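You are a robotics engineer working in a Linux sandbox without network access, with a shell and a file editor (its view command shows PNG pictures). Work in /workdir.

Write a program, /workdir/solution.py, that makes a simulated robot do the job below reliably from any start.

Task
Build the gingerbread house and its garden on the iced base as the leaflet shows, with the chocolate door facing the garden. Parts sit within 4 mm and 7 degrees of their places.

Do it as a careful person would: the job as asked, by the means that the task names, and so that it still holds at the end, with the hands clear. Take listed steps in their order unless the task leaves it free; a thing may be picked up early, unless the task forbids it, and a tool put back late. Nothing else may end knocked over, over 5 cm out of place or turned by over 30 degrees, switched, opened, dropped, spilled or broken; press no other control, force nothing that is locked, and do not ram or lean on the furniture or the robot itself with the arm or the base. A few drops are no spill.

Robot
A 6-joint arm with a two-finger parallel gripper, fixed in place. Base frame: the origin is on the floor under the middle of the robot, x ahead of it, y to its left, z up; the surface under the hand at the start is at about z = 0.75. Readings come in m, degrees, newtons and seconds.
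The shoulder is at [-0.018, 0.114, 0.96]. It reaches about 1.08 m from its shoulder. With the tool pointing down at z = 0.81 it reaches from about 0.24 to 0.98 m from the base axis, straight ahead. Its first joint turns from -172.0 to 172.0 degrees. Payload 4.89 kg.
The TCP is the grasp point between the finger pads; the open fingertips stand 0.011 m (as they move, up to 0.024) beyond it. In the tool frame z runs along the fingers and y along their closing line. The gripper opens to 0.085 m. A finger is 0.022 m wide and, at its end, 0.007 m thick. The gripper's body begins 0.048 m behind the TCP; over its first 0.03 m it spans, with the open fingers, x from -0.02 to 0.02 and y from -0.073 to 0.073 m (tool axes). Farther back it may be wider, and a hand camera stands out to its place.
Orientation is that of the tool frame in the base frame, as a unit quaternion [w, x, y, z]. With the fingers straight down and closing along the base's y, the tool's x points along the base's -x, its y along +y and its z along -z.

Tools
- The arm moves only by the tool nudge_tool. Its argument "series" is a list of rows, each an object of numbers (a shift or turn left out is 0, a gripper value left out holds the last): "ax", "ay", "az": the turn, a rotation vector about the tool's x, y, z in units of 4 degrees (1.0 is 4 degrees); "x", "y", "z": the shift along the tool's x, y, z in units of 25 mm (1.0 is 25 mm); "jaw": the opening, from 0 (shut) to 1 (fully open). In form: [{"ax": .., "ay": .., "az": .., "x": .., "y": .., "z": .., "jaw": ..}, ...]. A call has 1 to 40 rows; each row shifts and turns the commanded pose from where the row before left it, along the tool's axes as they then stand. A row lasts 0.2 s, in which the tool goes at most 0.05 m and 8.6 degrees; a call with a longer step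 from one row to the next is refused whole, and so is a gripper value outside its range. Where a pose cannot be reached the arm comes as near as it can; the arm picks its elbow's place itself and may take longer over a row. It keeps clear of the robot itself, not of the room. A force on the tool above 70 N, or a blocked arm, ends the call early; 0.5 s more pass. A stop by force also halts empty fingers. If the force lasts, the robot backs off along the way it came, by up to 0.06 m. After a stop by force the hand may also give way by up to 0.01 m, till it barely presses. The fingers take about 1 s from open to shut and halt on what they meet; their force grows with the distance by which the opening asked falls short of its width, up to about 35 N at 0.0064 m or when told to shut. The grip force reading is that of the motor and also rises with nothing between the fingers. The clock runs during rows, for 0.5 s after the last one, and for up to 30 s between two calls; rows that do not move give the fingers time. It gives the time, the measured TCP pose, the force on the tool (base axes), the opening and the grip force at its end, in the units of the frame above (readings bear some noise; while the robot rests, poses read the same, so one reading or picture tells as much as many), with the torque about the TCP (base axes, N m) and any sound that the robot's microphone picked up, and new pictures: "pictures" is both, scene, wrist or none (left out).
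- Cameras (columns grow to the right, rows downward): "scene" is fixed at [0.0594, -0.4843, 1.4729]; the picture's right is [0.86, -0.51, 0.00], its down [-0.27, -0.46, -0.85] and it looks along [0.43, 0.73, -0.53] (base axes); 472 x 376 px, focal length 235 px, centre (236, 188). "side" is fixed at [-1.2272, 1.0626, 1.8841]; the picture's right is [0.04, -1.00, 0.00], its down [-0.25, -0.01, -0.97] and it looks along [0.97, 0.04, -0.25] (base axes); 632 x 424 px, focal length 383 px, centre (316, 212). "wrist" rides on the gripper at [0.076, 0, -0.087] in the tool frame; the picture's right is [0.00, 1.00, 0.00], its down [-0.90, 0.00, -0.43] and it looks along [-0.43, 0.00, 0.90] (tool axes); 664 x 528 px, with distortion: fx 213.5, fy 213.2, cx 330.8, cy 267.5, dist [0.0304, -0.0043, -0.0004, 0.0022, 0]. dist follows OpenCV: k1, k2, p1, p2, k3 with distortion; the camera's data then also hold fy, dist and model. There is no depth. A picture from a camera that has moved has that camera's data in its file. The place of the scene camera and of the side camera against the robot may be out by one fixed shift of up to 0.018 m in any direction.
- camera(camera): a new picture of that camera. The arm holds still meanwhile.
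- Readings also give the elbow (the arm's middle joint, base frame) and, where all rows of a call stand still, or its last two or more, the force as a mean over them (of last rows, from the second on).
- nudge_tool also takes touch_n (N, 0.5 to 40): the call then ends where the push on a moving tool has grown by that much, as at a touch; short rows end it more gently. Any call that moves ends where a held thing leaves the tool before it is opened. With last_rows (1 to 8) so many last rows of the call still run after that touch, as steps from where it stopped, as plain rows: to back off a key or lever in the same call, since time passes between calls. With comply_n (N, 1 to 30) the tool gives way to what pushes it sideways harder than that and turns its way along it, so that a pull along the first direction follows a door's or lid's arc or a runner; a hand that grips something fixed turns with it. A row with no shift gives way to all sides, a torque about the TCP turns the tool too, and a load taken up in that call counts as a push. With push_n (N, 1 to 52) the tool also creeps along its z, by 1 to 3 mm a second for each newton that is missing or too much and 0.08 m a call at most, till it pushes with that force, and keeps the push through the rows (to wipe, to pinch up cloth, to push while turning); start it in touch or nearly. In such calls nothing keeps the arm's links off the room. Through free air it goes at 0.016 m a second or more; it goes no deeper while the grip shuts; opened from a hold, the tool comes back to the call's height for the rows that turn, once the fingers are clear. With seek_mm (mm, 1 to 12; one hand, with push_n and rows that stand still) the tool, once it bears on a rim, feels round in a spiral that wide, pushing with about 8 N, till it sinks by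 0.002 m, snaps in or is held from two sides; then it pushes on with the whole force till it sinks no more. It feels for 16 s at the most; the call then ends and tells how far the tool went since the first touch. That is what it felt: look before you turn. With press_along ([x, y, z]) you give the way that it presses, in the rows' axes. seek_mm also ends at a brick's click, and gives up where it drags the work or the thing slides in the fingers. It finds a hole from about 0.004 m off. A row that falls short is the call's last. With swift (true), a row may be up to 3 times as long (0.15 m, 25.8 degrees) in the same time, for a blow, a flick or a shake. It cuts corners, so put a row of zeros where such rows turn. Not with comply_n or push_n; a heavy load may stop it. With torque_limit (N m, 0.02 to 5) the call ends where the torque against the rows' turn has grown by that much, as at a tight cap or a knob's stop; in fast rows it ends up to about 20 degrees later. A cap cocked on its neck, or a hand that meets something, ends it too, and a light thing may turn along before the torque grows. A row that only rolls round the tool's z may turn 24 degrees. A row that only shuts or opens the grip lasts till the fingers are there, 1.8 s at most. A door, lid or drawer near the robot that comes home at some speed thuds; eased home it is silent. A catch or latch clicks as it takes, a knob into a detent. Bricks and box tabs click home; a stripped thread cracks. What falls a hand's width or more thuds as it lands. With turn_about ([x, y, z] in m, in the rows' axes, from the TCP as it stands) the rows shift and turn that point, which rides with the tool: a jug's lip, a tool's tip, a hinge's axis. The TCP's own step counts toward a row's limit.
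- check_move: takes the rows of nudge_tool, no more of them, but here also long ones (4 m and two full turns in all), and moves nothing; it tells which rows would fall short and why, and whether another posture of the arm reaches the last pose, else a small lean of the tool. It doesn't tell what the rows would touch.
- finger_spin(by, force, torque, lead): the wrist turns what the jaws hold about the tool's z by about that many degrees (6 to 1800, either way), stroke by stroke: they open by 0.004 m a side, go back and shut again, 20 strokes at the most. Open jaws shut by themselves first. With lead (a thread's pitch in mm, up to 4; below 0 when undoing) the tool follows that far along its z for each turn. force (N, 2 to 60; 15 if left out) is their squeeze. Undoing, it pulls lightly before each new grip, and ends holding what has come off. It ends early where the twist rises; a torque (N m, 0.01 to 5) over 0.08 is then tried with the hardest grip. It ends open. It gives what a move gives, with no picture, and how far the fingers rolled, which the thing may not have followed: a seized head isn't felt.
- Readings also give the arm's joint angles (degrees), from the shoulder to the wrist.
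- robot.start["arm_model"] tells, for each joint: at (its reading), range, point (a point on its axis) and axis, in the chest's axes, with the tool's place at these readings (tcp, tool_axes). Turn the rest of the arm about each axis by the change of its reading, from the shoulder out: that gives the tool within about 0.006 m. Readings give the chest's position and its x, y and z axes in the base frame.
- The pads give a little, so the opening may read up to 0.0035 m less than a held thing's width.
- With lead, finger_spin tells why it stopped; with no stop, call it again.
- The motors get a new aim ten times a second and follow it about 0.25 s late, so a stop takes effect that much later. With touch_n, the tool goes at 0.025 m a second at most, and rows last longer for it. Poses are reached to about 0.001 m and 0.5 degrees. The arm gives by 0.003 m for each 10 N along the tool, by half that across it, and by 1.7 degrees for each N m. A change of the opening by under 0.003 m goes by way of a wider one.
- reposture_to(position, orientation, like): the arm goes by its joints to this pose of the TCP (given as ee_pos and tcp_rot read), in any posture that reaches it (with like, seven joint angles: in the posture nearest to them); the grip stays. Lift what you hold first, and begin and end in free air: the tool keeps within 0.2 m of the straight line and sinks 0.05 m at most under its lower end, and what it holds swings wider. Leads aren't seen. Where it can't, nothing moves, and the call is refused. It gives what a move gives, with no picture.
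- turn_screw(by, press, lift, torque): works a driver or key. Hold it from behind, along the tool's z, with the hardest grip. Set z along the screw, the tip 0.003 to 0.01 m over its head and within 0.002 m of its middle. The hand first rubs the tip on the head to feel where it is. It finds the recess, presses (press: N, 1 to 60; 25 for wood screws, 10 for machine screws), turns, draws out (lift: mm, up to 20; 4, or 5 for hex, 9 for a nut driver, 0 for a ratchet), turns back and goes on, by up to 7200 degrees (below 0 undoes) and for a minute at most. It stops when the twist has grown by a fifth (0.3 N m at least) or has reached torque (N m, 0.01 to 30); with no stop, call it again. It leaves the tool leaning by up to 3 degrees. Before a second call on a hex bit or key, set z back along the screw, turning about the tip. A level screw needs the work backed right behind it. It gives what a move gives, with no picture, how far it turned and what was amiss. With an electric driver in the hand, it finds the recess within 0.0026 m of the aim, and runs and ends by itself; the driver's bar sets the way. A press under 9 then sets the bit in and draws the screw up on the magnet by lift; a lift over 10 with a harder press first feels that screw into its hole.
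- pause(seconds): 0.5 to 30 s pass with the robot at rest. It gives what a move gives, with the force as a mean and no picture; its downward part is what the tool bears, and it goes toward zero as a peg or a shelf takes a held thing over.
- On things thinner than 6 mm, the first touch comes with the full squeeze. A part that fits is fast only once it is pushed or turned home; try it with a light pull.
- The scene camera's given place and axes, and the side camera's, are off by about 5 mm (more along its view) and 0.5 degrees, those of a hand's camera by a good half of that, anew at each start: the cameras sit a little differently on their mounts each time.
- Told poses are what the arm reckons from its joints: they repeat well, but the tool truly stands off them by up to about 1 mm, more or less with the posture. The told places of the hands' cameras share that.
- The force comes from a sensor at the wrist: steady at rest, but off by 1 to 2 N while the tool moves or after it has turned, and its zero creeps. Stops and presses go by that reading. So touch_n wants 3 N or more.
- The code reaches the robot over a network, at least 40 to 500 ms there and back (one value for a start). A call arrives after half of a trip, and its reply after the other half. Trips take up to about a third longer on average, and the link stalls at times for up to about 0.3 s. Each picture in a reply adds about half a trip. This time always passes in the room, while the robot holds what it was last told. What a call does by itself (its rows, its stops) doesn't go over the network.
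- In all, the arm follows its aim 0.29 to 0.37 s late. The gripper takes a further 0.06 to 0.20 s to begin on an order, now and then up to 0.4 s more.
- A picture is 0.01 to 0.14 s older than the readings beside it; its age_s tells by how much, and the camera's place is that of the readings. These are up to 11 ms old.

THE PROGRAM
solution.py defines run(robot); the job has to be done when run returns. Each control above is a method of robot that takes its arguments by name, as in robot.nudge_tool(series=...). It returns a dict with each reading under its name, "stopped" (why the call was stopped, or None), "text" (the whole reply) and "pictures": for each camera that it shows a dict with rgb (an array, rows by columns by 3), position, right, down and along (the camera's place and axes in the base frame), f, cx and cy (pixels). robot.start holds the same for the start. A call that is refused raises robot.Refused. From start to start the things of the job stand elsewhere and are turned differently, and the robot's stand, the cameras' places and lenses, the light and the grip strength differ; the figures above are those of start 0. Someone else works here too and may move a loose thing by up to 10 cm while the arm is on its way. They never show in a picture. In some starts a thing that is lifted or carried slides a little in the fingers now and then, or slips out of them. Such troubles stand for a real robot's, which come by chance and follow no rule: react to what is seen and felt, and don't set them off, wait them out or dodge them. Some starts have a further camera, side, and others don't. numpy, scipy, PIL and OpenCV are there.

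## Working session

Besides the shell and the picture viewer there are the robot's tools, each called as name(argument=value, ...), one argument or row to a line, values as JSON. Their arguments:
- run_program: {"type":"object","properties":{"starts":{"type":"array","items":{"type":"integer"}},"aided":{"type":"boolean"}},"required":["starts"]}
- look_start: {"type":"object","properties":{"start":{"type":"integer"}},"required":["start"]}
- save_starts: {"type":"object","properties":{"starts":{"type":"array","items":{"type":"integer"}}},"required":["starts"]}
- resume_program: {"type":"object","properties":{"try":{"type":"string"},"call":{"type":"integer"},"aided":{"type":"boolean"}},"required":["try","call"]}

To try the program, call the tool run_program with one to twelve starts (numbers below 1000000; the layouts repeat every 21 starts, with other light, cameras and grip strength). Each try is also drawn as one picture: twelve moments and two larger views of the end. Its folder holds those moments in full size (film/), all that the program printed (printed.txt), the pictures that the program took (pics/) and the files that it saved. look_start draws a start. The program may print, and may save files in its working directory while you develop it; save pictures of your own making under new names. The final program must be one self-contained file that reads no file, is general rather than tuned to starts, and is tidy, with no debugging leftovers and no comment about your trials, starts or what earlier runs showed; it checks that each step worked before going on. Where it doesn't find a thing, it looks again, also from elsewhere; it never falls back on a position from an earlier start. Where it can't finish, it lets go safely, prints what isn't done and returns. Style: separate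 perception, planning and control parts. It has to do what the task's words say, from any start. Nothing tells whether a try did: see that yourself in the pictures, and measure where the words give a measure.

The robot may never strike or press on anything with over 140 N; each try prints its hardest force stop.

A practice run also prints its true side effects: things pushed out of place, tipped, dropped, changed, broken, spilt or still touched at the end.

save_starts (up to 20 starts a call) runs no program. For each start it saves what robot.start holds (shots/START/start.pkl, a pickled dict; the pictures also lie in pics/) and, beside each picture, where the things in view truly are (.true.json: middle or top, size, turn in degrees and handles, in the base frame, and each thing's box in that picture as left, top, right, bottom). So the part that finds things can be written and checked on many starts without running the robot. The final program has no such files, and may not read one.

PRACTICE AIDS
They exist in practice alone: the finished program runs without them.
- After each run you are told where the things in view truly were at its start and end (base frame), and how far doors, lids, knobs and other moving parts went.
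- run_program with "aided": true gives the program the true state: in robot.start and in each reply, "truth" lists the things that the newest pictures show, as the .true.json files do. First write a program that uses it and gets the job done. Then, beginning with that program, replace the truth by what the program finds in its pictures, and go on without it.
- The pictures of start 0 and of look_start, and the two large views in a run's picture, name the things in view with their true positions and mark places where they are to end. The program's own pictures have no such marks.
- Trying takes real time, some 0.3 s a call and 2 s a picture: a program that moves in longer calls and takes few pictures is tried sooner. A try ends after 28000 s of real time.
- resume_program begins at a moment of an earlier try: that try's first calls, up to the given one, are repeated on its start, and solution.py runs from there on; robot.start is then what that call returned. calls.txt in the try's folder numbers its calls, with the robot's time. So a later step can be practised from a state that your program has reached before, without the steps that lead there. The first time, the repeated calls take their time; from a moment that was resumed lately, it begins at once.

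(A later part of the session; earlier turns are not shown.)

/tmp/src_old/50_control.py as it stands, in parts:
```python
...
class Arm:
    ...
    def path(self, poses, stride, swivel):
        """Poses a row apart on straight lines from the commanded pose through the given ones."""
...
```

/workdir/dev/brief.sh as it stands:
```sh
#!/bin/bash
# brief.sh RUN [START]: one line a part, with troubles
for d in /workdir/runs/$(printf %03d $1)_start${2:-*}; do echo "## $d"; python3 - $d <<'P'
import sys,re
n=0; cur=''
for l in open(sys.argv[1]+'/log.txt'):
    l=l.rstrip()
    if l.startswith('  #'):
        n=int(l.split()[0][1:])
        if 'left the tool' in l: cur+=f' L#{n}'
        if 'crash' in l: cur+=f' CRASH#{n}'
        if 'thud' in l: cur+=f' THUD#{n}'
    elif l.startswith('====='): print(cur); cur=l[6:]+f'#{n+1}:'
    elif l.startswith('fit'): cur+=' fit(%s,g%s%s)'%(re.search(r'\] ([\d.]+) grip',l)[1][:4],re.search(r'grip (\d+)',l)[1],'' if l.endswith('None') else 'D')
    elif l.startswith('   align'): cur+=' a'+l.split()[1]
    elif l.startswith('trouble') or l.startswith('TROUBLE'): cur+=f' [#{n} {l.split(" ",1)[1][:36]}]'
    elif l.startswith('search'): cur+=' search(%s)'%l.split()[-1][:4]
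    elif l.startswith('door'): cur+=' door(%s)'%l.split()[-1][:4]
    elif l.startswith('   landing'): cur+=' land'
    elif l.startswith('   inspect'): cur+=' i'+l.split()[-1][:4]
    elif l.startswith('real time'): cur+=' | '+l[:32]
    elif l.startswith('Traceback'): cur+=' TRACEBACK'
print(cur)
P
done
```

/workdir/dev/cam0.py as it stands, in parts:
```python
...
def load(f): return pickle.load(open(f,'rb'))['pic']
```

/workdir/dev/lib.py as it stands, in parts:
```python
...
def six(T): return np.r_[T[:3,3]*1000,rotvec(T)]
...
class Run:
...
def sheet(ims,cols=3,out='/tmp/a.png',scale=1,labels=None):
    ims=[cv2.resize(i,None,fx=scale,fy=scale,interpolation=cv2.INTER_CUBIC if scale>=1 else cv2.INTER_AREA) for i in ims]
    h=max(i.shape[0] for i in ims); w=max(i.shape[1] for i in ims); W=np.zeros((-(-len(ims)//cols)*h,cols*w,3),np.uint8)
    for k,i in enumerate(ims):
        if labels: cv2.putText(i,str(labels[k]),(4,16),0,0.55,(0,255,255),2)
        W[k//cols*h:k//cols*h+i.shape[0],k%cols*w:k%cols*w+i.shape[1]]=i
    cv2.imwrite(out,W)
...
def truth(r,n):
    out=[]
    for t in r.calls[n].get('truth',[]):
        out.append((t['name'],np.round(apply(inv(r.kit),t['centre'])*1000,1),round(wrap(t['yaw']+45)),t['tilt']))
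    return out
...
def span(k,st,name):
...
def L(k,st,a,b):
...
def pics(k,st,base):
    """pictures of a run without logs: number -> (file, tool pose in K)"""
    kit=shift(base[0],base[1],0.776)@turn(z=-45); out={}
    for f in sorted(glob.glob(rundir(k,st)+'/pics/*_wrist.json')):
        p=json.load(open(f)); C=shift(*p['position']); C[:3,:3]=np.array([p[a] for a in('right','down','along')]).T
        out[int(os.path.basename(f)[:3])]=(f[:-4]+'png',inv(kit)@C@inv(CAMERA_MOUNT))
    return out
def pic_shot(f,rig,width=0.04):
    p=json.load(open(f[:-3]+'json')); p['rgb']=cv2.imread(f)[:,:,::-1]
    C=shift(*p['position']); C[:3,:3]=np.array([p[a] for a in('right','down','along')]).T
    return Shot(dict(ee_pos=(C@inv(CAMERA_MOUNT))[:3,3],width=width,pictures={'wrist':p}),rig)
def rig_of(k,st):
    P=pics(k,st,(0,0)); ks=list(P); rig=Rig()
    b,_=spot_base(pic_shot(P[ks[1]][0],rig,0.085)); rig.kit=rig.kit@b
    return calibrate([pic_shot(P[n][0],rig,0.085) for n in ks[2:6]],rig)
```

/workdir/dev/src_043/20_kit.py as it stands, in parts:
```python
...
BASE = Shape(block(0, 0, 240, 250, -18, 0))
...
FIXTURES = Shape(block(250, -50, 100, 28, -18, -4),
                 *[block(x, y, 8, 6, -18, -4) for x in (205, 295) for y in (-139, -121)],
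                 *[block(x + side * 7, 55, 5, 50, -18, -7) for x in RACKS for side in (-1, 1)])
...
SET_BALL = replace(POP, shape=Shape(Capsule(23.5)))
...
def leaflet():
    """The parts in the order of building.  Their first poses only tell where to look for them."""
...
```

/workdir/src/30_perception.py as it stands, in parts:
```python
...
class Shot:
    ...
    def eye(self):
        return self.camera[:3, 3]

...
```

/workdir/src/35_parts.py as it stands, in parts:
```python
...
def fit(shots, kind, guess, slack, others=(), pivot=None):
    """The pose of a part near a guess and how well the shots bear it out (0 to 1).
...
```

```bash
cd /workdir/dev; ./brief.sh 44 | cut -c1-260; cat > /tmp/t.py <<'EOF'
from lib import *
for st in (232,241):
    for a,b in span(44,st,'pop'): print('--',st); L(44,st,a,b)
EOF
python3 - < /tmp/t.py | grep -v "^ #[0-9]* p " | cut -c1-170 | head -150
```

```text
## /workdir/runs/044_start232
 search(0.94) search(0.92)
wall#14: fit(0.95,g0) a0 a6 i0.98
wall#39: fit(0.94,g8) a7 a2 i0.91
gable#73: door(1.08) fit(0.98,g1) a0 a2 i0.84
gable#120: fit(0.98,g0) a4 a0 i0.93
roof panel#157: fit(0.82,g2) a4 i0.94
roof panel#179: fit(0.99,g2) a2 i0.95
candy stick#197: fit(0.79,g17) a0 i0.81
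tree#213: fit(0.8,g0) a1 a0 i0.88
tree#240: fit(0.85,g0) a2 a0 i0.90
cake pop#266: fit(0.92,g109D) fit(0.96,g92) a0 i0.91
cake pop#304: fit(0.94,g92) a6 i0.93
fence#329: fit(0.87,g0) a3 a0 i0.92
fence#362: fit(0.85,g0) a3 a2 i0.8
review#396: i0.95 i0.91 i0.80 i0.93 i0.93 i0.92 i0.90 i0.91 i0.95 | real time 1382.058 cpu 106.366 3
## /workdir/runs/044_start235
 search(0.94) search(0.93)
wall#14: fit(0.94,g0) a3 a6 i0.93
wall#47: fit(0.95,g8) a3 a0 i0.92
gable#91: door(1.01) fit(1.0,g1) a6 a1 i0.94
gable#139: fit(0.98,g0) a4 a3 i0.93
roof panel#194: fit(0.96,g2) a0 i0.94
roof panel#212: fit(1.0,g2) a5 i0.96
candy stick#233: fit(0.73,g17) a2 i0.85
tree#251: fit(0.82,g0) a2 a2 i0.98
tree#283: fit(0.76,g0) a1 a2 i0.94
cake pop#322: fit(0.96,g53D) fit(0.98,g128) a1 i0.87
cake pop#359: fit(0.94,g55D) fit(0.98,g129) a0 i0.95
fence#394: fit(0.92,g0) a4 a0 i0.72
fence#428: fit(0.91,g0) a0 a0 i0.80
review#456: i0.97 i0.95 i0.84 i0.95 i0.95 i0.91 i0.93 i0.93 i0.96 | real time 1507.41 cpu 112.751 3.
## /workdir/runs/044_start241
 search(0.94) search(0.98)
wall#14: fit(0.90,g0) a0 a3 i0.92
wall#49: fit(0.93,g8) a0 a10 i0.95
gable#79: door(1.00) fit(0.94,g1) a4 a1 i0.97
gable#114: fit(1.0,g0) a2 a0 i0.94
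roof panel#147: fit(0.95,g2) a2 i0.99
roof panel#167: fit(1.0,g2) a6 i0.98
candy stick#189: fit(0.76,g17) a4 i0.89
tree#209: fit(0.78,g0) a0 a6 i0.85
tree#241: fit(0.79,g0) a3 a2 i1.0
cake pop#272: fit(0.86,g115) a1 i0.91
cake pop#290: fit(1.0,g35D) L#293 fit(0.92,g92) a4 i0.95
fence#330: fit(0.89,g0) a4 a2 i0.88
fence#366: fit(0.89,g0) a0 a4 i0.80
review#396: i0.95 i0.95 i0.91 i0.94 i0.93 i0.95 i0.95 i0.94 i0.95 | real time 1243.53 cpu 92.168 3.1
-- 232
 #266 n27 [ 151.7 102.7 63.5] h40 l0 F[-1.7, 0.6, 0.0] w0.0276 g0.1 
fit cake pop [147.19 98.88 -6.05 -62.10 -60.49 -75.33] [ 0.04 0.05 -0.21 2.94 0.00 0.57] 0.92 grip 1
 #267 n3 [ 151.6 103.1 57.3] h43 l0 F[-1.9, 0.3, -0.2] w0.0276 g0.1 
 #268 n12 [ 151.6 103.1 9.0] h43 l0 F[-0.5, 0.0, -0.3] w0.0276 g0.1 T4 
 #269 n1 [ 151.6 103.1 9.1] h43 l0 F[-0.3, -0.1, -0.4] w0.0223 g1.0 
 #270 c [ 151.6 103.1 9.1] h43 l0 F[-0.3, -0.1, -0.4] w0.0223 g1.0 taken 
 #271 n5 [ 151.6 102.8 23.4] h43 l0 F[0.1, 0.3, -0.2] w0.0223 g0.7 T10 TRUE [0.2, -0.1, -0.7] t80 y179
 follow 0.49 [ 0.06 0.36 0.54 -1.89 0.39 -0.02] 0.88
 follow 0.88 [-0.01 -0.02 0.06 0.01 -0.03 -0.03] 0.93
 #272 n10 [ 170.5 58.3 25.1] h69 l0 F[0.6, -0.3, 0.4] w0.0223 g1.4 T5 TRUE [-0.1, -0.5, -0.1] t80 y-154
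 follow 0.85 [-0.03 -0.18 -0.10 -0.04 0.01 -0.01] 0.91
 follow 0.85 [-0.32 -0.06 0.00 -0.00 0.06 0.01] 0.91
 #273 n9 [ 190.5 12.5 26.1] h96 l0 F[0.9, 0.2, 0.1] w0.0223 g1.2 T5 TRUE [0.3, -0.6, -1.0] t80 y-127
 follow 0.78 [-0.05 -0.23 -0.17 -0.00 0.01 -0.01] 0.84
 follow 0.78 [-0.54 -0.02 -0.07 0.00 0.01 -0.01] 0.88
 #274 n9 [210.1 -32.0 28.8] h123 l0 F[0.2, 0.1, 0.4] w0.0223 g1.4 T5 TRUE [-0.2, -0.4, -0.4] t80 y-100
 follow 0.86 [-0.03 -0.20 -0.17 0.02 -0.00 -0.00] 0.89
 follow 0.86 [-0.37 -0.04 -0.06 0.00 0.01 -0.00] 0.88
 #275 n10 [231.5 -83.1 28.8] h154 l0 F[0.5, 0.1, -0.4] w0.0223 g0.7 T5 TRUE [0.4, -0.9, -0.3] t80 y-69
 follow 0.86 [-0.02 0.00 0.07 -0.33 0.06 0.00] 0.85
 follow 0.86 [-0.14 -0.06 0.06 -0.02 0.18 0.08] 0.87
 #276 n11 [ 251.5 -128.6 16.5] h-179 l1 F[0.2, -0.1, 0.0] w0.0223 g1.2 T5 TRUE [0.2, -0.9, -0.5] t80 y-43
 follow 0.83 [-0.02 -0.15 -0.17 -0.18 0.04 -0.00] 0.9
 follow 0.83 [-0.37 -0.04 -0.07 -0.01 0.14 0.06] 0.89
 #277 n3 [ 251.5 -128.6 16.5] h-179 l1 F[0.1, 0.0, -0.1] w0.0223 g1.1 T5 
 #278 n7 [ 251.1 -127.0 8.1] h-179 l1 F[-0.1, -0.5, 1.2] w0.0223 g1.1 T3 
 #279 n1 [ 251.0 -127.0 8.1] h-179 l1 F[0.0, -0.5, 0.8] w0.026 g0.0 
 #280 n1 [ 251.0 -127.0 8.1] h-179 l1 F[-0.2, -0.7, 0.8] w0.0299 g0.0 
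 #281 n7 [ 250.8 -127.4 62.7] h-179 l1 F[-0.1, -0.7, -0.2] w0.0299 g0.1 
 #282 n22 [ -0.5 -20.6 190.1] h90 l10 F[-1.1, -0.8, -0.1] w0.04 g0.0 
 #283 n26 [ 248.9 -131.3 63.6] h-157 l44 F[2.5, -2.0, 0.3] w0.0347 g0.1 
fit cake pop [ 257.29 -127.11 -6.05 31.94 -74.33 38.74] [ 0.21 0.44 -1.08 1.47 -0.00 0.29] 0.96 grip
 #284 n3 [ 248.7 -131.3 57.6] h-156 l44 F[1.7, -1.5, 0.8] w0.0347 g0.0 
 #285 n12 [ 250.3 -130.1 7.8] h-156 l44 F[0.4, 0.2, -0.1] w0.0347 g0.1 T4 
 #286 n1 [ 250.3 -130.1 7.8] h-155 l44 F[0.2, 0.0, -0.5] w0.0221 g0.5 
 #290 c [ 250.3 -130.1 7.8] h-155 l44 F[0.2, 0.0, -0.5] w0.0221 g0.5 taken 
 #291 n5 [ 249.9 -131.3 22.4] h-155 l44 F[-0.4, -0.2, -0.1] w0.0221 g0.5 T10 TRUE [0.6, -0.7, 0.0] t79 y-42
 follow 0.53 [-0.01 -0.29 -0.39 -0.77 -0.01 0.03] 0.92
 follow 0.92 [ 0.43 -0.01 0.13 0.01 -0.03 -0.05] 0.94
 roll 0.8 27.303677
 #292 n10 [ 209.6 -123.0 32.5] h-172 l40 F[0.2, 0.6, 0.4] w0.0221 g0.7 T5 TRUE [0.1, -0.5, -0.5] t79 y-52
 follow 0.83 [ 0.01 0.06 0.45 0.13 -0.12 0.04] 0.93
 follow 0.93 [ 0.21 -0.01 0.07 0.02 -0.12 -0.04] 0.95
 #293 n10 [ 161.9 -111.9 20.4] h168 l36 F[-0.7, 1.3, 0.4] w0.0221 g0.1 T5 TRUE [0.3, -0.2, 0.1] t73 y-68
 follow 0.77 [ 0.00 -0.12 -0.14 0.12 -0.10 0.03] 0.87
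 follow 0.87 [ 0.18 -0.00 0.11 0.01 -0.10 0.01] 0.88
 #294 n11 [ 116.7 -102.7 37.0] h148 l34 F[-0.1, 0.4, 0.1] w0.0221 g0.5 T5 TRUE [-0.2, 0.2, 0.0] t62 y-93
 follow 0.76 [ 0.01 0.12 0.27 0.03 -0.03 0.01] 0.82
 follow 0.76 [ 0.22 0.14 0.32 0.02 -0.03 -0.00] 0.82
 #295 n9 [ 71.5 -92.4 53.6] h127 l33 F[-0.7, 0.7, -0.4] w0.0221 g0.6 T5 TRUE [-0.3, -0.2, -0.3] t46 y-125
 follow 0.76 [ 0.02 0.22 0.54 -0.15 -0.02 0.01] 0.83
 follow 0.76 [ 0.14 0.21 0.55 -0.10 -0.03 0.03] 0.83
 #296 n10 [ 18.6 -81.8 61.9] h103 l36 F[-1.0, 0.3, 0.1] w0.0221 g0.2 T5 TRUE [0.3, -0.4, 0.0] t25 y-153
 follow 0.83 [ 0.01 0.00 -0.16 0.22 -0.01 -0.00] 0.83
 follow 0.83 [ 0.01 0.03 -0.08 0.14 0.01 -0.01] 0.84
 #297 n11 [-32.5 -70.3 65.0] h79 l40 F[-1.3, -0.1, 0.2] w0.0221 g0.3 T5 TRUE [0.3, -0.6, -0.1] t1 y-171
 follow 0.73 [ 0.04 0.19 0.53 -0.21 -0.05 0.02] 0.73
 follow 0.73 [ 0.04 0.16 0.51 -0.12 -0.06 0.03] 0.76
 #298 n4 [-32.6 -70.2 63.0] h79 l40 F[-1.8, 0.6, -0.1] w0.0221 g0.7 
 #299 n7 [-32.8 -70.6 55.9] h79 l40 F[-0.1, -0.4, 0.2] w0.0221 g0.0 T5 TRUE [-0.1, -0.9, -0.2] t1 y-171
 follow 0.72 [-0.01 -0.09 -0.25 0.41 -0.03 0.00] 0.78
 follow 0.72 [-0.00 -0.03 -0.22 0.24 0.01 -0.01] 0.73
 seated [ 0.22 -0.08 7.76 -0.14 0.09 0.06] [ 0.15 -0.20 7.76 0.15 -0.20 7.76] True
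 #300 n7 [-32.6 -70.3 48.0] h79 l40 F[0.1, 0.1, 0.3] w0.0221 g0.3 T5 TRUE [-0.3, -0.4, -0.9] t1 y-171
 follow 0.81 [ 0.00 0.09 0.16 0.25 -0.02 0.00] 0.86
 follow 0.81 [ 0.01 0.12 0.17 0.11 0.00 -0.00] 0.83
 seated [-0.00 0.13 -0.14 -0.16 0.08 0.07] [-0.08 -0.02 -0.14 -0.08 -0.02 -0.14] True
 #301 n1 [-32.7 -70.3 48.1] h79 l40 F[0.0, 0.2, -0.1] w0.026 g0.0 
 #302 n1 [-32.7 -70.3 48.0] h79 l40 F[0.4, 0.1, 0.2] w0.0299 g0.1 
 #303 n7 [ -19.4 -102.5 90.2] h79 l40 F[0.0, 0.1, -0.3] w0.0299 g0.0 
 inspect cake pop [-1.53 0.02 0.22 -0.00 0.00 -0.00] 0.918
===== cake pop
-- 232
 #304 n25 [ 37.2 -187.2 64.1] h-178 l44 F[4.6, -3.5, -1.2] w0.0352 g0.0 
fit cake pop [ 46.19 -186.94 -6.05 15.50 -77.91 18.80] [ 0.01 -0.15 -0.03 -1.47 -0.00 -0.29] 0.94 gr
 #305 n3 [ 37.1 -186.8 56.4] h-180 l44 F[4.8, -3.3, -0.7] w0.0352 g0.1 
 #306 n12 [ 37.7 -187.1 8.4] h-180 l44 F[-0.3, -0.5, 0.2] w0.0352 g0.0 T4 
 #307 n1 [ 37.7 -187.1 8.4] h-180 l44 F[-0.5, -0.3, 0.0] w0.0223 g0.8 
 #311 c [ 37.7 -187.1 8.4] h-180 l44 F[-0.5, -0.3, 0.0] w0.0223 g0.8 taken 
 #312 n5 [ 37.6 -187.0 22.4] h-180 l44 F[0.3, 0.0, -0.9] w0.0223 g0.4 T10 TRUE [-0.0, -0.8, -0.0] t79 y-68
 follow 0.68 [ 0.00 -0.18 -0.38 1.10 -0.10 0.01] 0.89
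 follow 0.89 [ 0.75 0.02 0.19 0.00 0.04 -0.01] 0.89
 roll 0.6 26.590452
 #313 n12 [ 37.2 -159.1 23.2] h151 l31 F[-0.7, 0.6, 0.7] w0.0223 g0.8 T5 TRUE [0.3, -0.5, -0.7] t71 y-94
 follow 0.91 [-0.01 -0.01 0.05 0.28 -0.10 0.03] 0.9
 follow 0.91 [ 0.12 0.07 0.09 0.10 -0.08 -0.15] 0.87
 #314 n10 [ 37.9 -133.3 50.0] h125 l24 F[-1.2, 1.2, 0.4] w0.0223 g0.5 T5 TRUE [0.0, 0.4, -0.2] t56 y-134
 follow 0.74 [ 0.02 0.17 0.55 0.07 -0.09 0.04] 0.89
 follow 0.89 [ 0.01 -0.02 0.02 0.03 -0.10 0.02] 0.88
 #315 n12 [ 36.3 -105.8 61.3] h97 l27 F[-1.0, 1.2, 0.2] w0.0223 g0.8 T5 TRUE [0.8, -0.7, 0.1] t33 y-176
 follow 0.82 [ 0.02 0.13 0.29 -0.27 0.02 0.00] 0.89
 follow 0.82 [ 0.07 0.09 0.27 -0.16 0.00 0.03] 0.89
 #316 n14 [ 35.7 -71.3 65.6] h63 l41 F[-2.2, 1.3, -0.3] w0.0223 g0.4 T5 TRUE [0.6, -0.7, -0.4] t1 y156
 follow 0.84 [-0.01 -0.15 -0.27 0.34 0.02 -0.02] 0.8
 follow 0.84 [ 0.00 -0.10 -0.20 0.18 0.05 -0.03] 0.79
 #317 n4 [ 35.9 -71.1 63.7] h63 l41 F[-2.1, 1.3, 0.1] w0.0223 g0.2 
 #318 n4 [ 35.9 -71.5 62.8] h63 l41 F[-2.1, 1.2, 0.0] w0.0223 g0.3 
 #319 n4 [ 34.9 -70.7 63.5] h63 l41 F[-2.3, 1.4, 0.2] w0.0223 g0.5 
 #320 n4 [ 35.4 -72.0 63.1] h63 l41 F[-2.3, 1.3, 0.0] w0.0223 g0.4 
 #321 n4 [ 35.7 -70.8 63.6] h63 l41 F[-2.1, 1.4, 0.1] w0.0223 g0.0 
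 #322 n4 [ 35.2 -71.8 63.4] h63 l41 F[-1.6, 1.6, 0.0] w0.0223 g0.2 
 #323 n4 [ 35.9 -71.3 63.1] h63 l41 F[-1.5, 1.4, -0.3] w0.0223 g0.4 
 #324 n7 [ 35.8 -71.0 56.4] h63 l41 F[-0.8, -0.5, -0.2] w0.0223 g0.7 T5 TRUE [0.5, 0.2, -0.1] t1 y156
 follow 0.73 [-0.01 -0.22 -0.41 0.53 -0.04 -0.00] 0.71
 follow 0.73 [-0.00 -0.14 -0.38 0.28 0.01 -0.01] 0.73
 seated [-0.16 0.09 7.54 0.09 0.18 -0.19] [-0.31 0.17 7.54 -0.31 0.17 7.54] True
 #325 n7 [ 35.8 -71.0 48.7] h63 l41 F[0.2, -0.2, -0.1] w0.0223 g0.1 T5 TRUE [0.3, -0.3, -1.2] t1 y156
 follow 0.79 [ 0.01 0.09 0.29 0.04 -0.00 -0.00] 0.76
 follow 0.79 [ 0.02 0.13 0.39 0.01 0.00 -0.00] 0.75
 seated [-0.17 0.09 -0.16 0.09 0.17 -0.19] [-0.32 0.17 -0.16 -0.32 0.17 -0.16] True
 #326 n1 [ 35.9 -71.0 48.7] h64 l41 F[0.1, 0.2, -0.2] w0.026 g0.1 
 #327 n1 [ 35.9 -71.0 48.7] h64 l41 F[0.1, 0.3, 0.0] w0.0299 g0.1 
 #328 n7 [ 41.9 -106.8 90.2] h64 l41 F[-0.1, 0.6, -0.8] w0.0299 g0.1 
 inspect cake pop [-1.30 0.29 0.20 -0.00 0.00 -0.00] 0.939
===== fence
-- 241
 #272 n12 [172.1 -82.4 64.9] h-160 l36 F[0.5, 0.8, -0.2] w0.0348 g0.0 
fit cake pop [178.33 -80.44 -6.05 4.14 -78.92 5.02] [-0.04 -0.07 0.19 -1.47 -0.00 -0.29] 0.86 grip 1
 #273 n3 [172.1 -82.4 57.5] h-162 l36 F[0.1, 1.1, -0.7] w0.0348 g0.2 
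 #274 n12 [172.2 -82.4 10.2] h-162 l36 F[-0.5, -0.2, -0.3] w0.0348 g0.1 T4 
 #275 n1 [172.0 -82.2 9.2] h-162 l36 F[-0.4, -0.5, 0.0] w0.0224 g1.2 
 #276 c [172.0 -82.2 9.2] h-162 l36 F[-0.4, -0.5, 0.0] w0.0224 g1.2 taken 
 #277 n5 [172.3 -82.0 23.0] h-162 l36 F[0.2, 0.0, -0.6] w0.022 g0.9 T10 TRUE [1.0, -0.9, -0.1] t79 y-84
 follow 0.5 [ 0.01 0.06 -0.35 1.94 -0.01 -0.02] 0.94
 follow 0.94 [ 0.96 0.00 0.16 0.00 -0.10 -0.01] 0.93
 roll 1.8 50.37773
 #278 n9 [ 131.7 -117.8 35.9] h-174 l28 F[0.2, 0.0, 0.2] w0.022 g0.4 T5 TRUE [0.1, -0.2, -0.8] t67 y-95
 follow 0.87 [ 0.00 -0.09 0.48 0.08 -0.08 -0.02] 0.95
 follow 0.95 [ 0.01 -0.00 0.00 0.00 -0.09 -0.01] 0.95
 #279 n9 [ 92.3 -106.5 51.9] h173 l26 F[0.2, -1.0, -0.7] w0.022 g1.0 T5 TRUE [0.0, -0.8, 0.2] t53 y-111
 follow 0.96 [ 0.01 -0.02 -0.02 0.06 -0.09 -0.02] 0.96
 follow 0.96 [ 0.01 -0.00 -0.01 0.03 -0.09 -0.05] 0.96
 #280 n8 [ 55.0 -95.2 59.3] h160 l28 F[-0.2, -0.4, 0.0] w0.022 g1.1 T5 TRUE [-0.3, -0.7, 0.2] t37 y-129
 follow 0.94 [ 0.00 -0.04 0.05 0.15 0.00 -0.00] 0.95
 follow 0.94 [ 0.03 -0.02 0.05 0.09 0.01 -0.07] 0.95
 #281 n8 [ 14.9 -83.9 64.3] h145 l34 F[-0.2, -0.3, 0.2] w0.022 g0.7 T5 TRUE [0.1, -0.3, 0.3] t20 y-145
 follow 0.83 [-0.00 0.00 0.22 0.07 -0.02 -0.00] 0.89
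 follow 0.83 [ 0.07 0.01 0.24 0.05 -0.02 -0.02] 0.89
 #282 n10 [-29.9 -71.1 64.2] h127 l46 F[0.3, -0.6, 0.0] w0.022 g1.0 T5 TRUE [-0.4, 0.2, -0.0] t2 y-159
 follow 0.88 [ 0.01 0.06 0.07 0.13 -0.06 -0.01] 0.87
 follow 0.88 [ 0.01 0.07 0.07 0.09 -0.06 -0.01] 0.87
 #283 n4 [-29.5 -70.4 62.1] h126 l46 F[-0.4, -0.3, 0.5] w0.022 g0.9 
 #284 n4 [-29.5 -70.4 61.9] h126 l46 F[-0.2, -0.1, 0.4] w0.022 g0.3 
 #285 n7 [-29.7 -70.2 54.5] h126 l45 F[0.3, 0.0, 0.2] w0.022 g0.6 T5 TRUE [0.1, -0.1, -0.0] t1 y-159
 follow 0.84 [ 0.00 -0.02 0.38 0.08 0.00 0.00] 0.86
 follow 0.84 [ 0.00 -0.01 0.40 0.06 0.00 -0.00] 0.87
 seated [-0.26 0.36 6.86 -0.08 -0.08 -0.20] [-0.19 0.30 6.86 -0.19 0.30 6.86] True
 #286 n7 [-29.9 -70.4 48.0] h126 l45 F[0.2, 0.1, 0.4] w0.022 g0.8 T5 TRUE [-0.3, -0.5, -0.3] t1 y-159
 follow 0.87 [ 0.00 -0.02 0.54 0.05 0.00 0.00] 0.86
```

```bash
cd /workdir/dev; cat > /tmp/t.py <<'EOF'
from lib import *
import lib
rig,sh=rig_of(43,241); print(six(rig.kit),rig.gain,sh); pickle.dump((rig.kit,rig.mount,rig.gain),open('/tmp/rig241.pkl','wb'))
P=pics(43,241,(0.569,0.223))
parts=leaflet()
for p in parts[:9]: p.pose=p.seats[0]
th=[(BASE,np.eye(4)),(FIXTURES,np.eye(4))]+[(p.kind.shape,p.pose) for p in parts[:9]]
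ns=[n for n in P if n>=396 and (P[n][1][2,3]>0.08) and np.abs(P[n][1][:2,3]).max()<0.125 and P[n][1][1,3]<0]
for n in ns:
    s=pic_shot(P[n][0],rig,0.03); out=[]
    for k in (9,10):
        seat=parts[k].seats[0]
        pose,sup=fit([s],SET_BALL,seat,np.array([3,3,1,0.01,0.01,0.01]),th); out.append((np.round((pose-seat)[:3,3]*1000,1).tolist(),round(sup,2)))
    print(n,np.round(P[n][1][:3,3]*1000).astype(int).tolist(),out)
print([(n,np.round(P[n][1][:3,3]*1000,1).tolist()) for n in P if n>556 and P[n][1][2,3]<0.07 and abs(P[n][1][0,3]-0.036)<0.012])
EOF
python3 - < /tmp/t.py
```

```text
[570.12 220.77 775.29   0.00   0.00 -45.08] [ 1.10  1.17  1.31] 1.0
400 [-25, -110, 86] [([1.5, 1.3, 1.2], np.float64(0.96)), ([1.8, 0.8, 0.0], np.float64(0.0))]
401 [3, -21, 189] [([1.8, 0.9, -0.0], np.float64(1.0)), ([5.0, 0.1, 0.1], np.float64(0.0))]
402 [-32, -37, 164] [([1.9, 1.3, 0.0], np.float64(0.98)), ([0.7, 0.1, -0.0], np.float64(0.0))]
407 [-82, -15, 104] [([2.0, 1.1, 0.1], np.float64(0.96)), ([7.3, 3.8, 0.6], np.float64(0.0))]
408 [19, -15, 153] [([1.6, 1.2, -0.0], np.float64(0.98)), ([6.0, 2.2, 0.1], np.float64(0.0))]
409 [-32, -105, 104] [([1.8, 2.1, 0.3], np.float64(1.0)), ([6.1, 0.2, 0.3], np.float64(0.0))]
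438 [2, -22, 190] [([0.3, 0.2, -0.0], np.float64(1.0)), ([6.3, 2.9, 0.1], np.float64(0.0))]
486 [44, -105, 91] [([0.0, 2.2, 0.7], np.float64(0.96)), ([-4.5, 0.0, -0.3], np.float64(0.96))]
487 [3, -21, 190] [([0.3, 0.3, -0.0], np.float64(1.0)), ([-4.5, -0.7, -0.2], np.float64(1.0))]
488 [34, -40, 164] [([-0.4, 0.6, 0.0], np.float64(1.0)), ([-4.6, -0.9, -0.2], np.float64(1.0))]
492 [-17, -16, 152] [([-0.0, 0.2, -0.0], np.float64(1.0)), ([-4.9, -0.8, -0.3], np.float64(1.0))]
494 [84, -16, 126] [([-1.1, 0.6, 0.2], np.float64(1.0)), ([-4.9, -0.5, -0.0], np.float64(0.92))]
495 [34, -107, 101] [([-0.9, 0.7, 0.2], np.float64(0.85)), ([-4.7, -0.9, -0.2], np.float64(0.82))]
496 [45, -105, 91] [([-0.3, 1.7, 0.6], np.float64(0.96)), ([-4.7, -0.4, -0.2], np.float64(0.88))]
541 [46, -107, 91] [([-0.1, 2.1, 0.8], np.float64(0.96)), ([1.6, -2.6, -0.7], np.float64(0.86))]
542 [3, -21, 190] [([0.1, 0.2, -0.0], np.float64(1.0)), ([1.1, -4.2, -0.1], np.float64(1.0))]
543 [39, -42, 139] [([-0.4, 0.7, 0.1], np.float64(1.0)), ([1.3, -4.2, -0.3], np.float64(0.96))]
547 [-10, -20, 152] [([0.2, 0.5, -0.0], np.float64(1.0)), ([1.2, -4.0, -0.1], np.float64(1.0))]
548 [90, -20, 102] [([-0.8, 0.4, 0.2], np.float64(1.0)), ([1.3, -4.1, -0.3], np.float64(1.0))]
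550 [39, -110, 103] [([-0.6, 1.0, 0.2], np.float64(0.97)), ([0.9, -3.6, -0.5], np.float64(0.9))]
551 [12, -106, 88] [([-0.0, 0.9, 1.0], np.float64(0.96)), ([1.1, -3.1, -0.9], np.float64(0.86))]
569 [21, -103, 91] [([-0.0, 1.8, 0.7], np.float64(0.98)), ([4.6, -2.5, -0.5], np.float64(0.92))]
570 [2, -21, 190] [([0.1, 0.1, -0.0], np.float64(1.0)), ([4.5, -3.1, -0.0], np.float64(1.0))]
571 [43, -42, 139] [([-0.3, 0.4, 0.1], np.float64(1.0)), ([4.7, -3.2, -0.3], np.float64(1.0))]
572 [-7, -20, 153] [([-0.1, 0.3, -0.0], np.float64(1.0)), ([4.3, -3.0, 0.0], np.float64(0.92))]
574 [93, -18, 103] [([-0.9, 0.6, 0.2], np.float64(1.0)), ([4.6, -2.6, -0.4], np.float64(0.96))]
575 [42, -110, 102] [([-0.4, 0.9, 0.3], np.float64(0.97)), ([4.3, -2.6, -0.4], np.float64(0.92))]
576 [19, -104, 91] [([-0.1, 1.0, 0.9], np.float64(0.92)), ([4.1, -2.0, -0.5], np.float64(0.76))]
593 [19, -102, 92] [([0.0, 1.8, 0.7], np.float64(0.98)), ([4.7, -1.7, -0.3], np.float64(0.9))]
594 [2, -21, 189] [([0.2, 0.1, -0.0], np.float64(1.0)), ([4.6, -1.7, 0.0], np.float64(0.96))]
595 [44, -42, 139] [([-0.5, 0.6, 0.1], np.float64(1.0)), ([4.9, -1.7, -0.2], np.float64(1.0))]
596 [-7, -18, 153] [([0.1, 0.2, -0.0], np.float64(1.0)), ([4.7, -1.7, 0.0], np.float64(0.96))]
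597 [94, -18, 103] [([-1.0, 0.4, 0.2], np.float64(1.0)), ([4.6, -1.6, -0.4], np.float64(0.86))]
599 [42, -108, 104] [([-0.6, 1.0, 0.3], np.float64(1.0)), ([4.5, -1.4, -0.3], np.float64(1.0))]
600 [20, -101, 92] [([0.1, 1.4, 0.9], np.float64(0.94)), ([5.1, -1.5, -0.1], np.float64(0.82))]
626 [18, -103, 91] [([0.2, 1.3, 0.5], np.float64(0.98)), ([4.4, -1.7, -0.3], np.float64(0.92))]
627 [3, -22, 190] [([0.2, 0.2, -0.0], np.float64(1.0)), ([4.6, -0.6, 0.0], np.float64(0.88))]
629 [43, -40, 139] [([-0.5, 0.5, 0.1], np.float64(1.0)), ([4.6, -0.6, -0.2], np.float64(0.98))]
630 [-7, -17, 153] [([0.1, 0.3, -0.0], np.float64(1.0)), ([4.6, -0.6, 0.1], np.float64(0.94))]
631 [93, -16, 104] [([-0.8, 0.6, 0.2], np.float64(1.0)), ([4.6, -0.2, -0.4], np.float64(0.92))]
632 [43, -108, 103] [([-0.3, 0.9, 0.2], np.float64(0.93)), ([4.6, -0.6, -0.2], np.float64(1.0))]
633 [20, -99, 93] [([0.1, 1.2, 0.7], np.float64(0.86)), ([4.7, -1.0, -0.0], np.float64(0.9))]
653 [19, -103, 91] [([0.0, 1.7, 0.7], np.float64(0.98)), ([4.5, 0.1, 0.2], np.float64(1.0))]
691 [-60, -104, 85] [([1.2, 0.7, 0.2], np.float64(1.0)), ([0.0, 0.0, 0.0], 0.0)]
727 [64, -104, 85] [([0.0, 0.0, 0.0], 0.0), ([4.4, 2.0, -0.2], np.float64(0.96))]
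729 [-48, -91, 120] [([0.3, 1.6, 0.3], np.float64(1.0)), ([4.5, 1.6, 0.5], np.float64(0.98))]
731 [52, -92, 119] [([-0.5, 0.9, 0.2], np.float64(0.98)), ([4.9, 1.8, 0.0], np.float64(1.0))]
732 [43, -37, 140] [([-0.6, 0.7, 0.1], np.float64(1.0)), ([4.7, 2.2, -0.1], np.float64(1.0))]
736 [-6, -16, 156] [([0.1, -0.0, -0.0], np.float64(1.0)), ([4.8, 1.8, 0.1], np.float64(0.96))]
737 [93, -16, 105] [([-0.8, 0.3, 0.2], np.float64(1.0)), ([4.9, 2.3, -0.4], np.float64(0.94))]
738 [43, -106, 106] [([-0.7, 1.2, 0.3], np.float64(0.94)), ([4.6, 1.8, 0.1], np.float64(1.0))]
739 [21, -93, 95] [([0.3, 2.0, 0.7], np.float64(0.98)), ([4.9, 1.4, 0.4], np.float64(0.92))]
754 [19, -103, 91] [([0.1, 1.6, 0.7], np.float64(1.0)), ([3.9, 0.2, 0.3], np.float64(0.94))]
756 [-47, -91, 119] [([0.2, 1.4, 0.3], np.float64(0.98)), ([3.6, 1.7, 0.5], np.float64(1.0))]
757 [52, -91, 119] [([-0.4, 0.9, 0.3], np.float64(0.94)), ([4.4, 2.0, 0.1], np.float64(1.0))]
[(558, [33.0, -74.8, 46.6]), (559, [33.2, -76.6, 61.9]), (560, [35.3, -71.0, 64.5]), (565, [35.5, -70.8, 55.8]), (566, [35.3, -71.0, 49.0]), (583, [36.4, -73.3, 48.9]), (584, [38.4, -73.7, 62.1]), (585, [34.0, -71.3, 66.4]), (589, [34.3, -71.2, 57.8]), (590, [34.5, -71.1, 49.9]), (607, [37.4, -72.4, 48.5]), (608, [39.3, -73.2, 61.6]), (609, [34.5, -71.5, 66.1]), (622, [34.0, -70.8, 56.2]), (623, [34.3, -70.4, 49.4]), (640, [37.7, -70.6, 48.5]), (641, [40.2, -71.7, 62.6]), (642, [34.6, -72.1, 65.5]), (649, [34.7, -71.6, 56.9]), (650, [35.0, -71.2, 49.8]), (674, [28.3, -117.3, 46.4]), (746, [37.3, -67.5, 49.2]), (747, [39.8, -67.5, 63.0]), (748, [34.6, -71.3, 67.1]), (750, [34.5, -71.3, 56.5]), (751, [34.8, -70.7, 49.0])]
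```

```bash
cd /workdir/dev; cat > /tmp/t.py <<'EOF'
from lib import *
# true lean of pops in their holes: right after letting go and at the last sight
for d in sorted(glob.glob('/workdir/runs/0[34]*_start*')):
    if not os.path.exists(d+'/calls.pkl'): continue
    try: r=Run(d)
    except Exception: continue
    for hx in (-36,36):
        seq=[]
        for n in r.pics:
            c=r.calls[n]
            if not c.get('truth') or c['carried'] in (9,10): continue
            for name,p,yaw,tilt in truth(r,n):
                if 'pop' in name and np.linalg.norm(p-[hx,-58,19.6])<9:
                    if not seq or seq[-1][1]!=tilt: seq.append((int(c['time']),tilt,round(float(np.linalg.norm(p[:2]-[hx,-58])),1)))
                    last=int(c['time'])
        if seq: print(d[-12:],hx,seq,'last',last)
EOF
python3 - < /tmp/t.py | cut -c1-200
```

```text
030_start113 -36 [(932, 0, 1.0)] last 1283
030_start113 36 [(1043, 0, 0.8)] last 1283
030_start114 -36 [(633, 0, 1.0)] last 983
030_start115 -36 [(890, 0, 0.1)] last 1185
030_start115 36 [(995, 0, 1.3)] last 1185
030_start117 -36 [(895, 0, 1.1)] last 1407
030_start117 36 [(969, 1, 1.8), (1097, 2, 3.0), (1100, 3, 3.0), (1143, 4, 3.0), (1222, 5, 3.0), (1330, 1, 1.8), (1381, 2, 1.8), (1397, 1, 1.8)] last 1407
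032_start112 -36 [(751, 0, 0.2)] last 1045
032_start112 36 [(885, 0, 0.3)] last 1045
032_start114 -36 [(737, 2, 1.0), (910, 0, 1.4)] last 955
032_start114 36 [(797, 0, 0.1)] last 955
032_start116 -36 [(676, 0, 0.7)] last 906
032_start116 36 [(737, 0, 0.7)] last 906
032_start118 -36 [(1299, 0, 1.1)] last 1624
032_start118 36 [(1450, 0, 2.0)] last 1624
032_start119 -36 [(1407, 0, 0.3)] last 1632
032_start119 36 [(1470, 0, 0.3)] last 1632
032_start120 -36 [(646, 0, 0.5)] last 905
032_start120 36 [(755, 0, 1.6)] last 905
041_start217 -36 [(110, 0, 0.8)] last 254
041_start217 36 [(249, 2, 1.3)] last 254
041_start224 -36 [(97, 0, 0.6)] last 149
041_start224 36 [(146, 0, 0.6)] last 149
041_start225 -36 [(132, 0, 0.4)] last 242
041_start225 36 [(239, 0, 1.0)] last 242
041_start226 -36 [(108, 0, 1.4)] last 233
041_start226 36 [(229, 0, 1.3)] last 233
044_start232 -36 [(824, 0, 0.5)] last 1077
044_start232 36 [(898, 0, 0.7)] last 1077
044_start235 -36 [(892, 0, 0.5)] last 1157
044_start235 36 [(996, 0, 0.4)] last 1157
044_start241 -36 [(676, 0, 1.1)] last 934
044_start241 36 [(782, 0, 0.6)] last 934
```

```bash
cd /workdir/dev; cat > /tmp/t.py <<'EOF'
from lib import *
P=pics(43,241,(0.569,0.223))
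ns=[379,380,410,427,428,432,437,439,471,472,486,746]
sheet([np.clip(cv2.imread(P[n][0])[215:350,275:385]*1.4,0,255).astype(np.uint8) for n in ns],6,scale=2.4,labels=ns)
EOF
python3 - < /tmp/t.py; sed -n '/^ #286 n7/,$p' /dev/null; cat > /tmp/t2.py <<'EOF'
from lib import *
L(44,241,290,329)
EOF
python3 - < /tmp/t2.py | grep -v "^ follow" | cut -c1-150 | head -40
```

```text
 #290 n16 [ 203.1 -168.0 63.8] h129 l0 F[-0.8, 1.4, 0.0] w0.0348 g0.1 
fit cake pop [ 198.88 -163.44 -6.05 113.01 -2.96 137.09] [ 0.05 -0.15 -0.25 1.47 0.00 0.29] 1.0 grip
 #291 n3 [ 203.1 -168.0 56.8] h131 l0 F[-0.2, 1.1, 0.9] w0.0348 g0.1 
 #292 n12 [ 203.1 -168.0 9.7] h131 l0 F[-0.4, 0.1, -0.6] w0.0348 g0.1 T4 
 #293 n1 [ 202.8 -168.2 9.1] h131 l0 F[0.2, 0.5, -0.6] w0.0224 g0.0 STOP 1: the held thing left the tool; the commanded  
 #294 n2 [ 202.8 -168.2 9.1] h131 l0 F[-0.2, 0.3, -0.3] w0.0224 g1.8 
 #295 c [ 202.8 -168.2 9.1] h131 l0 F[-0.2, 0.3, -0.3] w0.0224 g1.8 taken 
 #296 n5 [ 202.8 -168.1 23.2] h131 l0 F[-0.1, 0.0, -0.6] w0.022 g1.1 T10 TRUE [-1.1, -0.7, -1.4] t80 y86
 #297 n13 [ 189.8 -166.0 13.9] h92 l0 F[-0.1, -0.1, 0.4] w0.022 g1.2 T5 TRUE [-0.4, -0.8, -1.9] t80 y47
 #298 n14 [ 172.5 -164.0 15.2] h44 l0 F[-0.9, -0.5, 0.7] w0.022 g1.4 T5 TRUE [-0.3, -0.5, -1.6] t80 y-1
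 #299 n14 [ 164.9 -162.2 28.3] h1 l0 F[-0.5, 0.4, -0.2] w0.022 g0.8 T5 TRUE [-0.3, 0.1, -1.3] t80 y-44
 #300 n16 [ 155.9 -160.9 17.5] h-43 l1 F[-0.5, -0.1, 0.7] w0.022 g1.0 T5 TRUE [0.9, 0.2, -1.3] t80 y-88
 #301 n3 [ 156.5 -159.8 17.4] h-44 l1 F[0.1, -0.1, -0.3] w0.022 g1.0 T5 
 #302 n7 [ 155.7 -160.9 9.3] h-44 l1 F[-0.2, -0.4, -0.1] w0.022 g1.0 T3 
 #303 n1 [ 155.9 -160.9 8.6] h-44 l1 F[0.1, 0.1, 0.1] w0.0256 g0.2 
 #304 n1 [ 155.9 -160.9 8.6] h-44 l1 F[-0.1, 0.2, -0.1] w0.0304 g0.0 
 #305 n7 [ 155.7 -160.9 63.4] h-44 l1 F[0.4, 0.0, -0.8] w0.0304 g0.1 
 #306 n27 [ 1.0 -19.4 190.7] h90 l10 F[1.6, 0.3, -0.8] w0.0405 g0.0 
 #307 n19 [ 152.8 -161.7 62.7] h158 l44 F[1.9, 0.7, -1.1] w0.0355 g0.0 
fit cake pop [ 160.64 -164.74 -6.05 -1.03 -79.00 -1.25] [-0.13 0.27 0.69 -1.47 -0.00 -0.29] 0.92 gri
 #308 n3 [ 152.7 -161.6 56.6] h157 l44 F[2.2, 0.9, -1.2] w0.0355 g0.1 
 #309 n12 [ 152.6 -161.5 9.4] h157 l44 F[0.2, -0.3, -0.1] w0.0355 g0.1 T4 
 #310 n1 [ 152.6 -161.5 9.4] h157 l44 F[0.4, -0.4, 0.0] w0.022 g0.8 
 #311 p [ 152.6 -161.5 9.4] h157 l44 F[0.5, -0.3, -0.1] w0.022 g0.2 seconds=0.5 
 #312 p [ 152.6 -161.5 9.4] h157 l44 F[0.2, -0.1, -0.2] w0.022 g0.2 seconds=0.5 
 #313 p [ 152.6 -161.5 9.4] h157 l44 F[0.2, -0.2, -0.3] w0.022 g0.3 seconds=0.5 
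 #314 c [ 152.6 -161.5 9.4] h157 l44 F[0.4, -0.4, 0.0] w0.022 g0.8 taken 
 #315 n5 [ 152.4 -161.8 22.7] h157 l44 F[0.5, 0.2, -0.5] w0.022 g0.8 T10 TRUE [0.8, -1.1, -1.0] t79 y-88
 roll 1.4 49.403076
 #316 n10 [ 126.5 -141.5 31.6] h136 l29 F[0.0, -0.7, -0.3] w0.022 g0.5 T5 TRUE [0.3, -0.4, -0.5] t70 y-103
 #317 n11 [ 99.2 -120.0 51.1] h114 l17 F[0.1, -0.6, 0.1] w0.022 g0.5 T5 TRUE [-0.3, -0.3, -0.7] t52 y-129
 #318 n11 [ 66.9 -96.7 64.3] h89 l23 F[-0.6, -0.5, 0.9] w0.022 g0.6 T5 TRUE [-0.4, 0.1, -0.3] t28 y-162
 #319 n13 [ 34.6 -72.1 65.5] h63 l41 F[-0.3, -0.2, 0.3] w0.022 g0.4 T5 TRUE [0.7, -0.6, 0.5] t1 y174
 #320 n4 [ 35.9 -71.5 63.5] h63 l41 F[-0.6, 0.1, 0.6] w0.022 g0.4 
 #321 n4 [ 34.3 -72.2 62.4] h63 l41 F[0.0, -0.1, -0.2] w0.022 g0.2 
 #322 n4 [ 35.6 -71.8 63.2] h63 l41 F[0.0, -0.3, 0.2] w0.022 g0.1 
 #323 n4 [ 35.0 -72.9 63.0] h63 l41 F[-0.3, 0.5, -0.1] w0.022 g0.3 
 #324 n4 [ 35.3 -71.8 63.6] h63 l41 F[-0.3, 0.1, -0.2] w0.022 g0.3 
 #325 n7 [ 35.3 -72.1 56.2] h63 l41 F[0.0, 0.0, 0.6] w0.022 g0.4 T5 TRUE [0.9, 0.2, 0.3] t2 y174
 seated [ 0.08 0.29 7.61 -0.02 0.23 -0.27] [-0.12 0.27 7.61 -0.12 0.27 7.61] True
```

View /tmp/a.png

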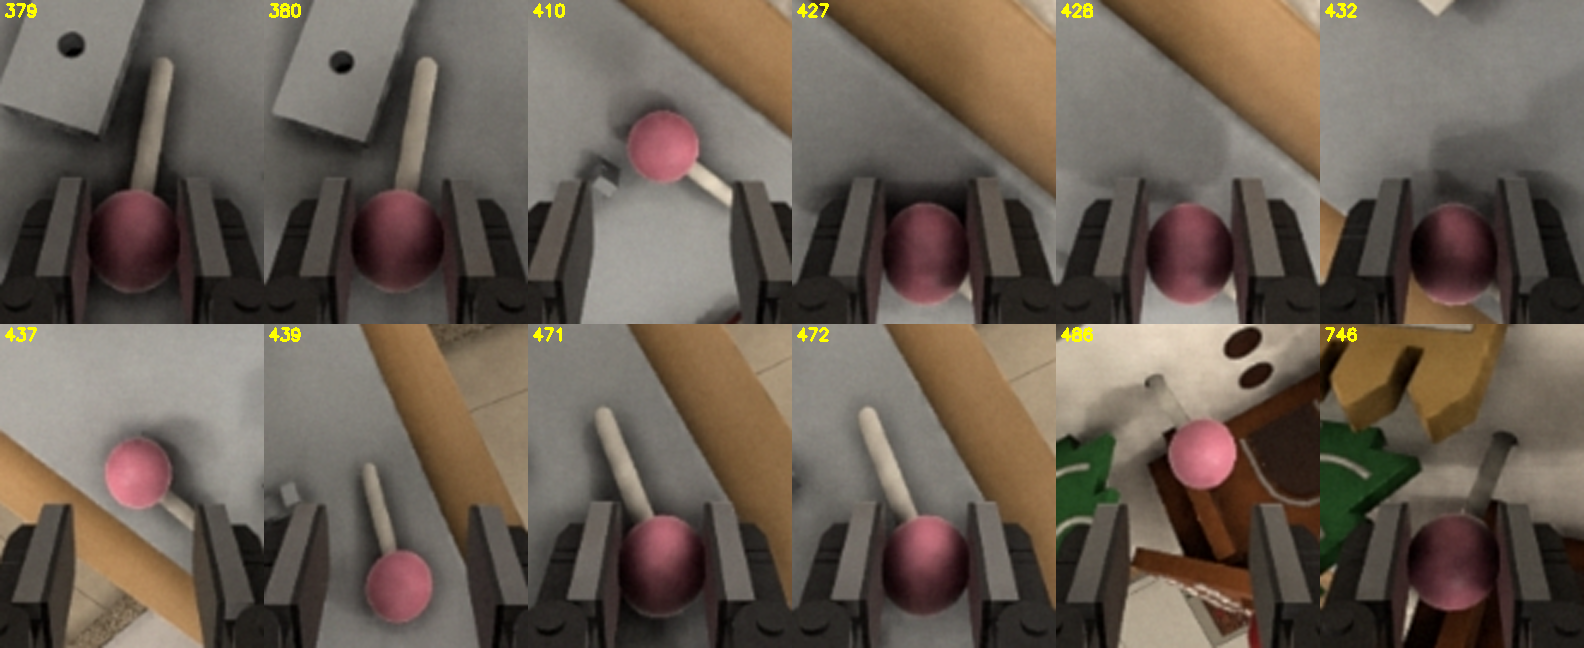

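```bash
cd /workdir; f=$(grep -l "#336 .*crash" runs/*/log.txt); echo $f; grep -A14 "#327 " $f | sed 's/  */ /g' | cut -c1-170; cd dev; cat > /tmp/t.py <<EOF
from lib import *
d='/workdir/'+os.path.dirname('$f')
cs=pickle.load(open(d+'/calls.pkl','rb'))
for c in cs:
    if 320<c['n']<350 and c.get('truth') and c['pictures']:
        print(c['n'],[(t['centre'],t.get('tilt'),t.get('size')) for t in c['truth'] if 'pop' in t['name']])
P=pics(43,241,(0.569,0.223))
ns=[633,640,641,642,649,650,653,739,746,747,748,750,751,754,756,757]
sheet([np.clip(cv2.imread(P[n][0])[190:350,265:395]*1.4,0,255).astype(np.uint8) for n in ns],8,scale=1.55,labels=ns)
EOF
python3 - < /tmp/t.py
```

```text
runs/034_start206/log.txt
 #327 t820.4 n4 [-37.66 -57.13 66.59] h75 l13 F[-0.1, -0.2, -0.3] w0.0221 g0.8 
 align 2 [-0.18 0.21 0.29] 0.281
 #328 t822.6 n7 [-37.52 -57.56 59.49] h75 l13 F[-0.2, -0.1, 0.6] w0.0221 g0.3 PIC touch_n=5
 follow 0.45 [-1.00 0.01 4.37 0.03 6.58 0.01] 0.71
 follow 0.71 [ 0.00 0.00 -0.00 0.00 0.03 0.00] 0.7
 seated [ 0.41 -0.02 12.05 -0.13 6.15 0.06] [-4.95 -0.14 12.34 -4.95 -0.14 12.34] True
 #329 t825.8 n3 [-36.53 -57.41 65.69] h75 l20 F[-0.5, 0.3, -0.5] w0.0221 g0.4 PIC
 follow 0.66 [-0.21 -0.00 0.36 0.05 4.32 0.02] 0.73
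 follow 0.66 [-0.05 -0.01 0.10 -0.12 -0.15 -0.04] 0.65
 register [ 0.15 0.04 0.25 -0.00 -0.05 -0.05] 0.989
 #330 t828.7 n4 [-39.92 -55.57 64.19] h75 l19 F[-0.3, -0.5, 5.2] w0.0221 g0.0 
 #331 t830.3 n4 [-40.49 -55.57 63.79] h75 l19 F[0.2, -0.6, 8.3] w0.0221 g0.0 
 #332 t831.9 n4 [-40.84 -56.07 63.19] h75 l19 F[0.0, -0.9, 12.6] w0.0216 g0.0 
 #333 t833.5 n4 [-40.20 -55.72 63.19] h75 l18 F[-1.0, -0.3, 15.4] w0.0221 g0.0 
 #334 t835.1 n4 [-39.99 -56.35 62.49] h75 l18 F[-1.0, 0.0, 17.2] w0.0221 g0.1 
```

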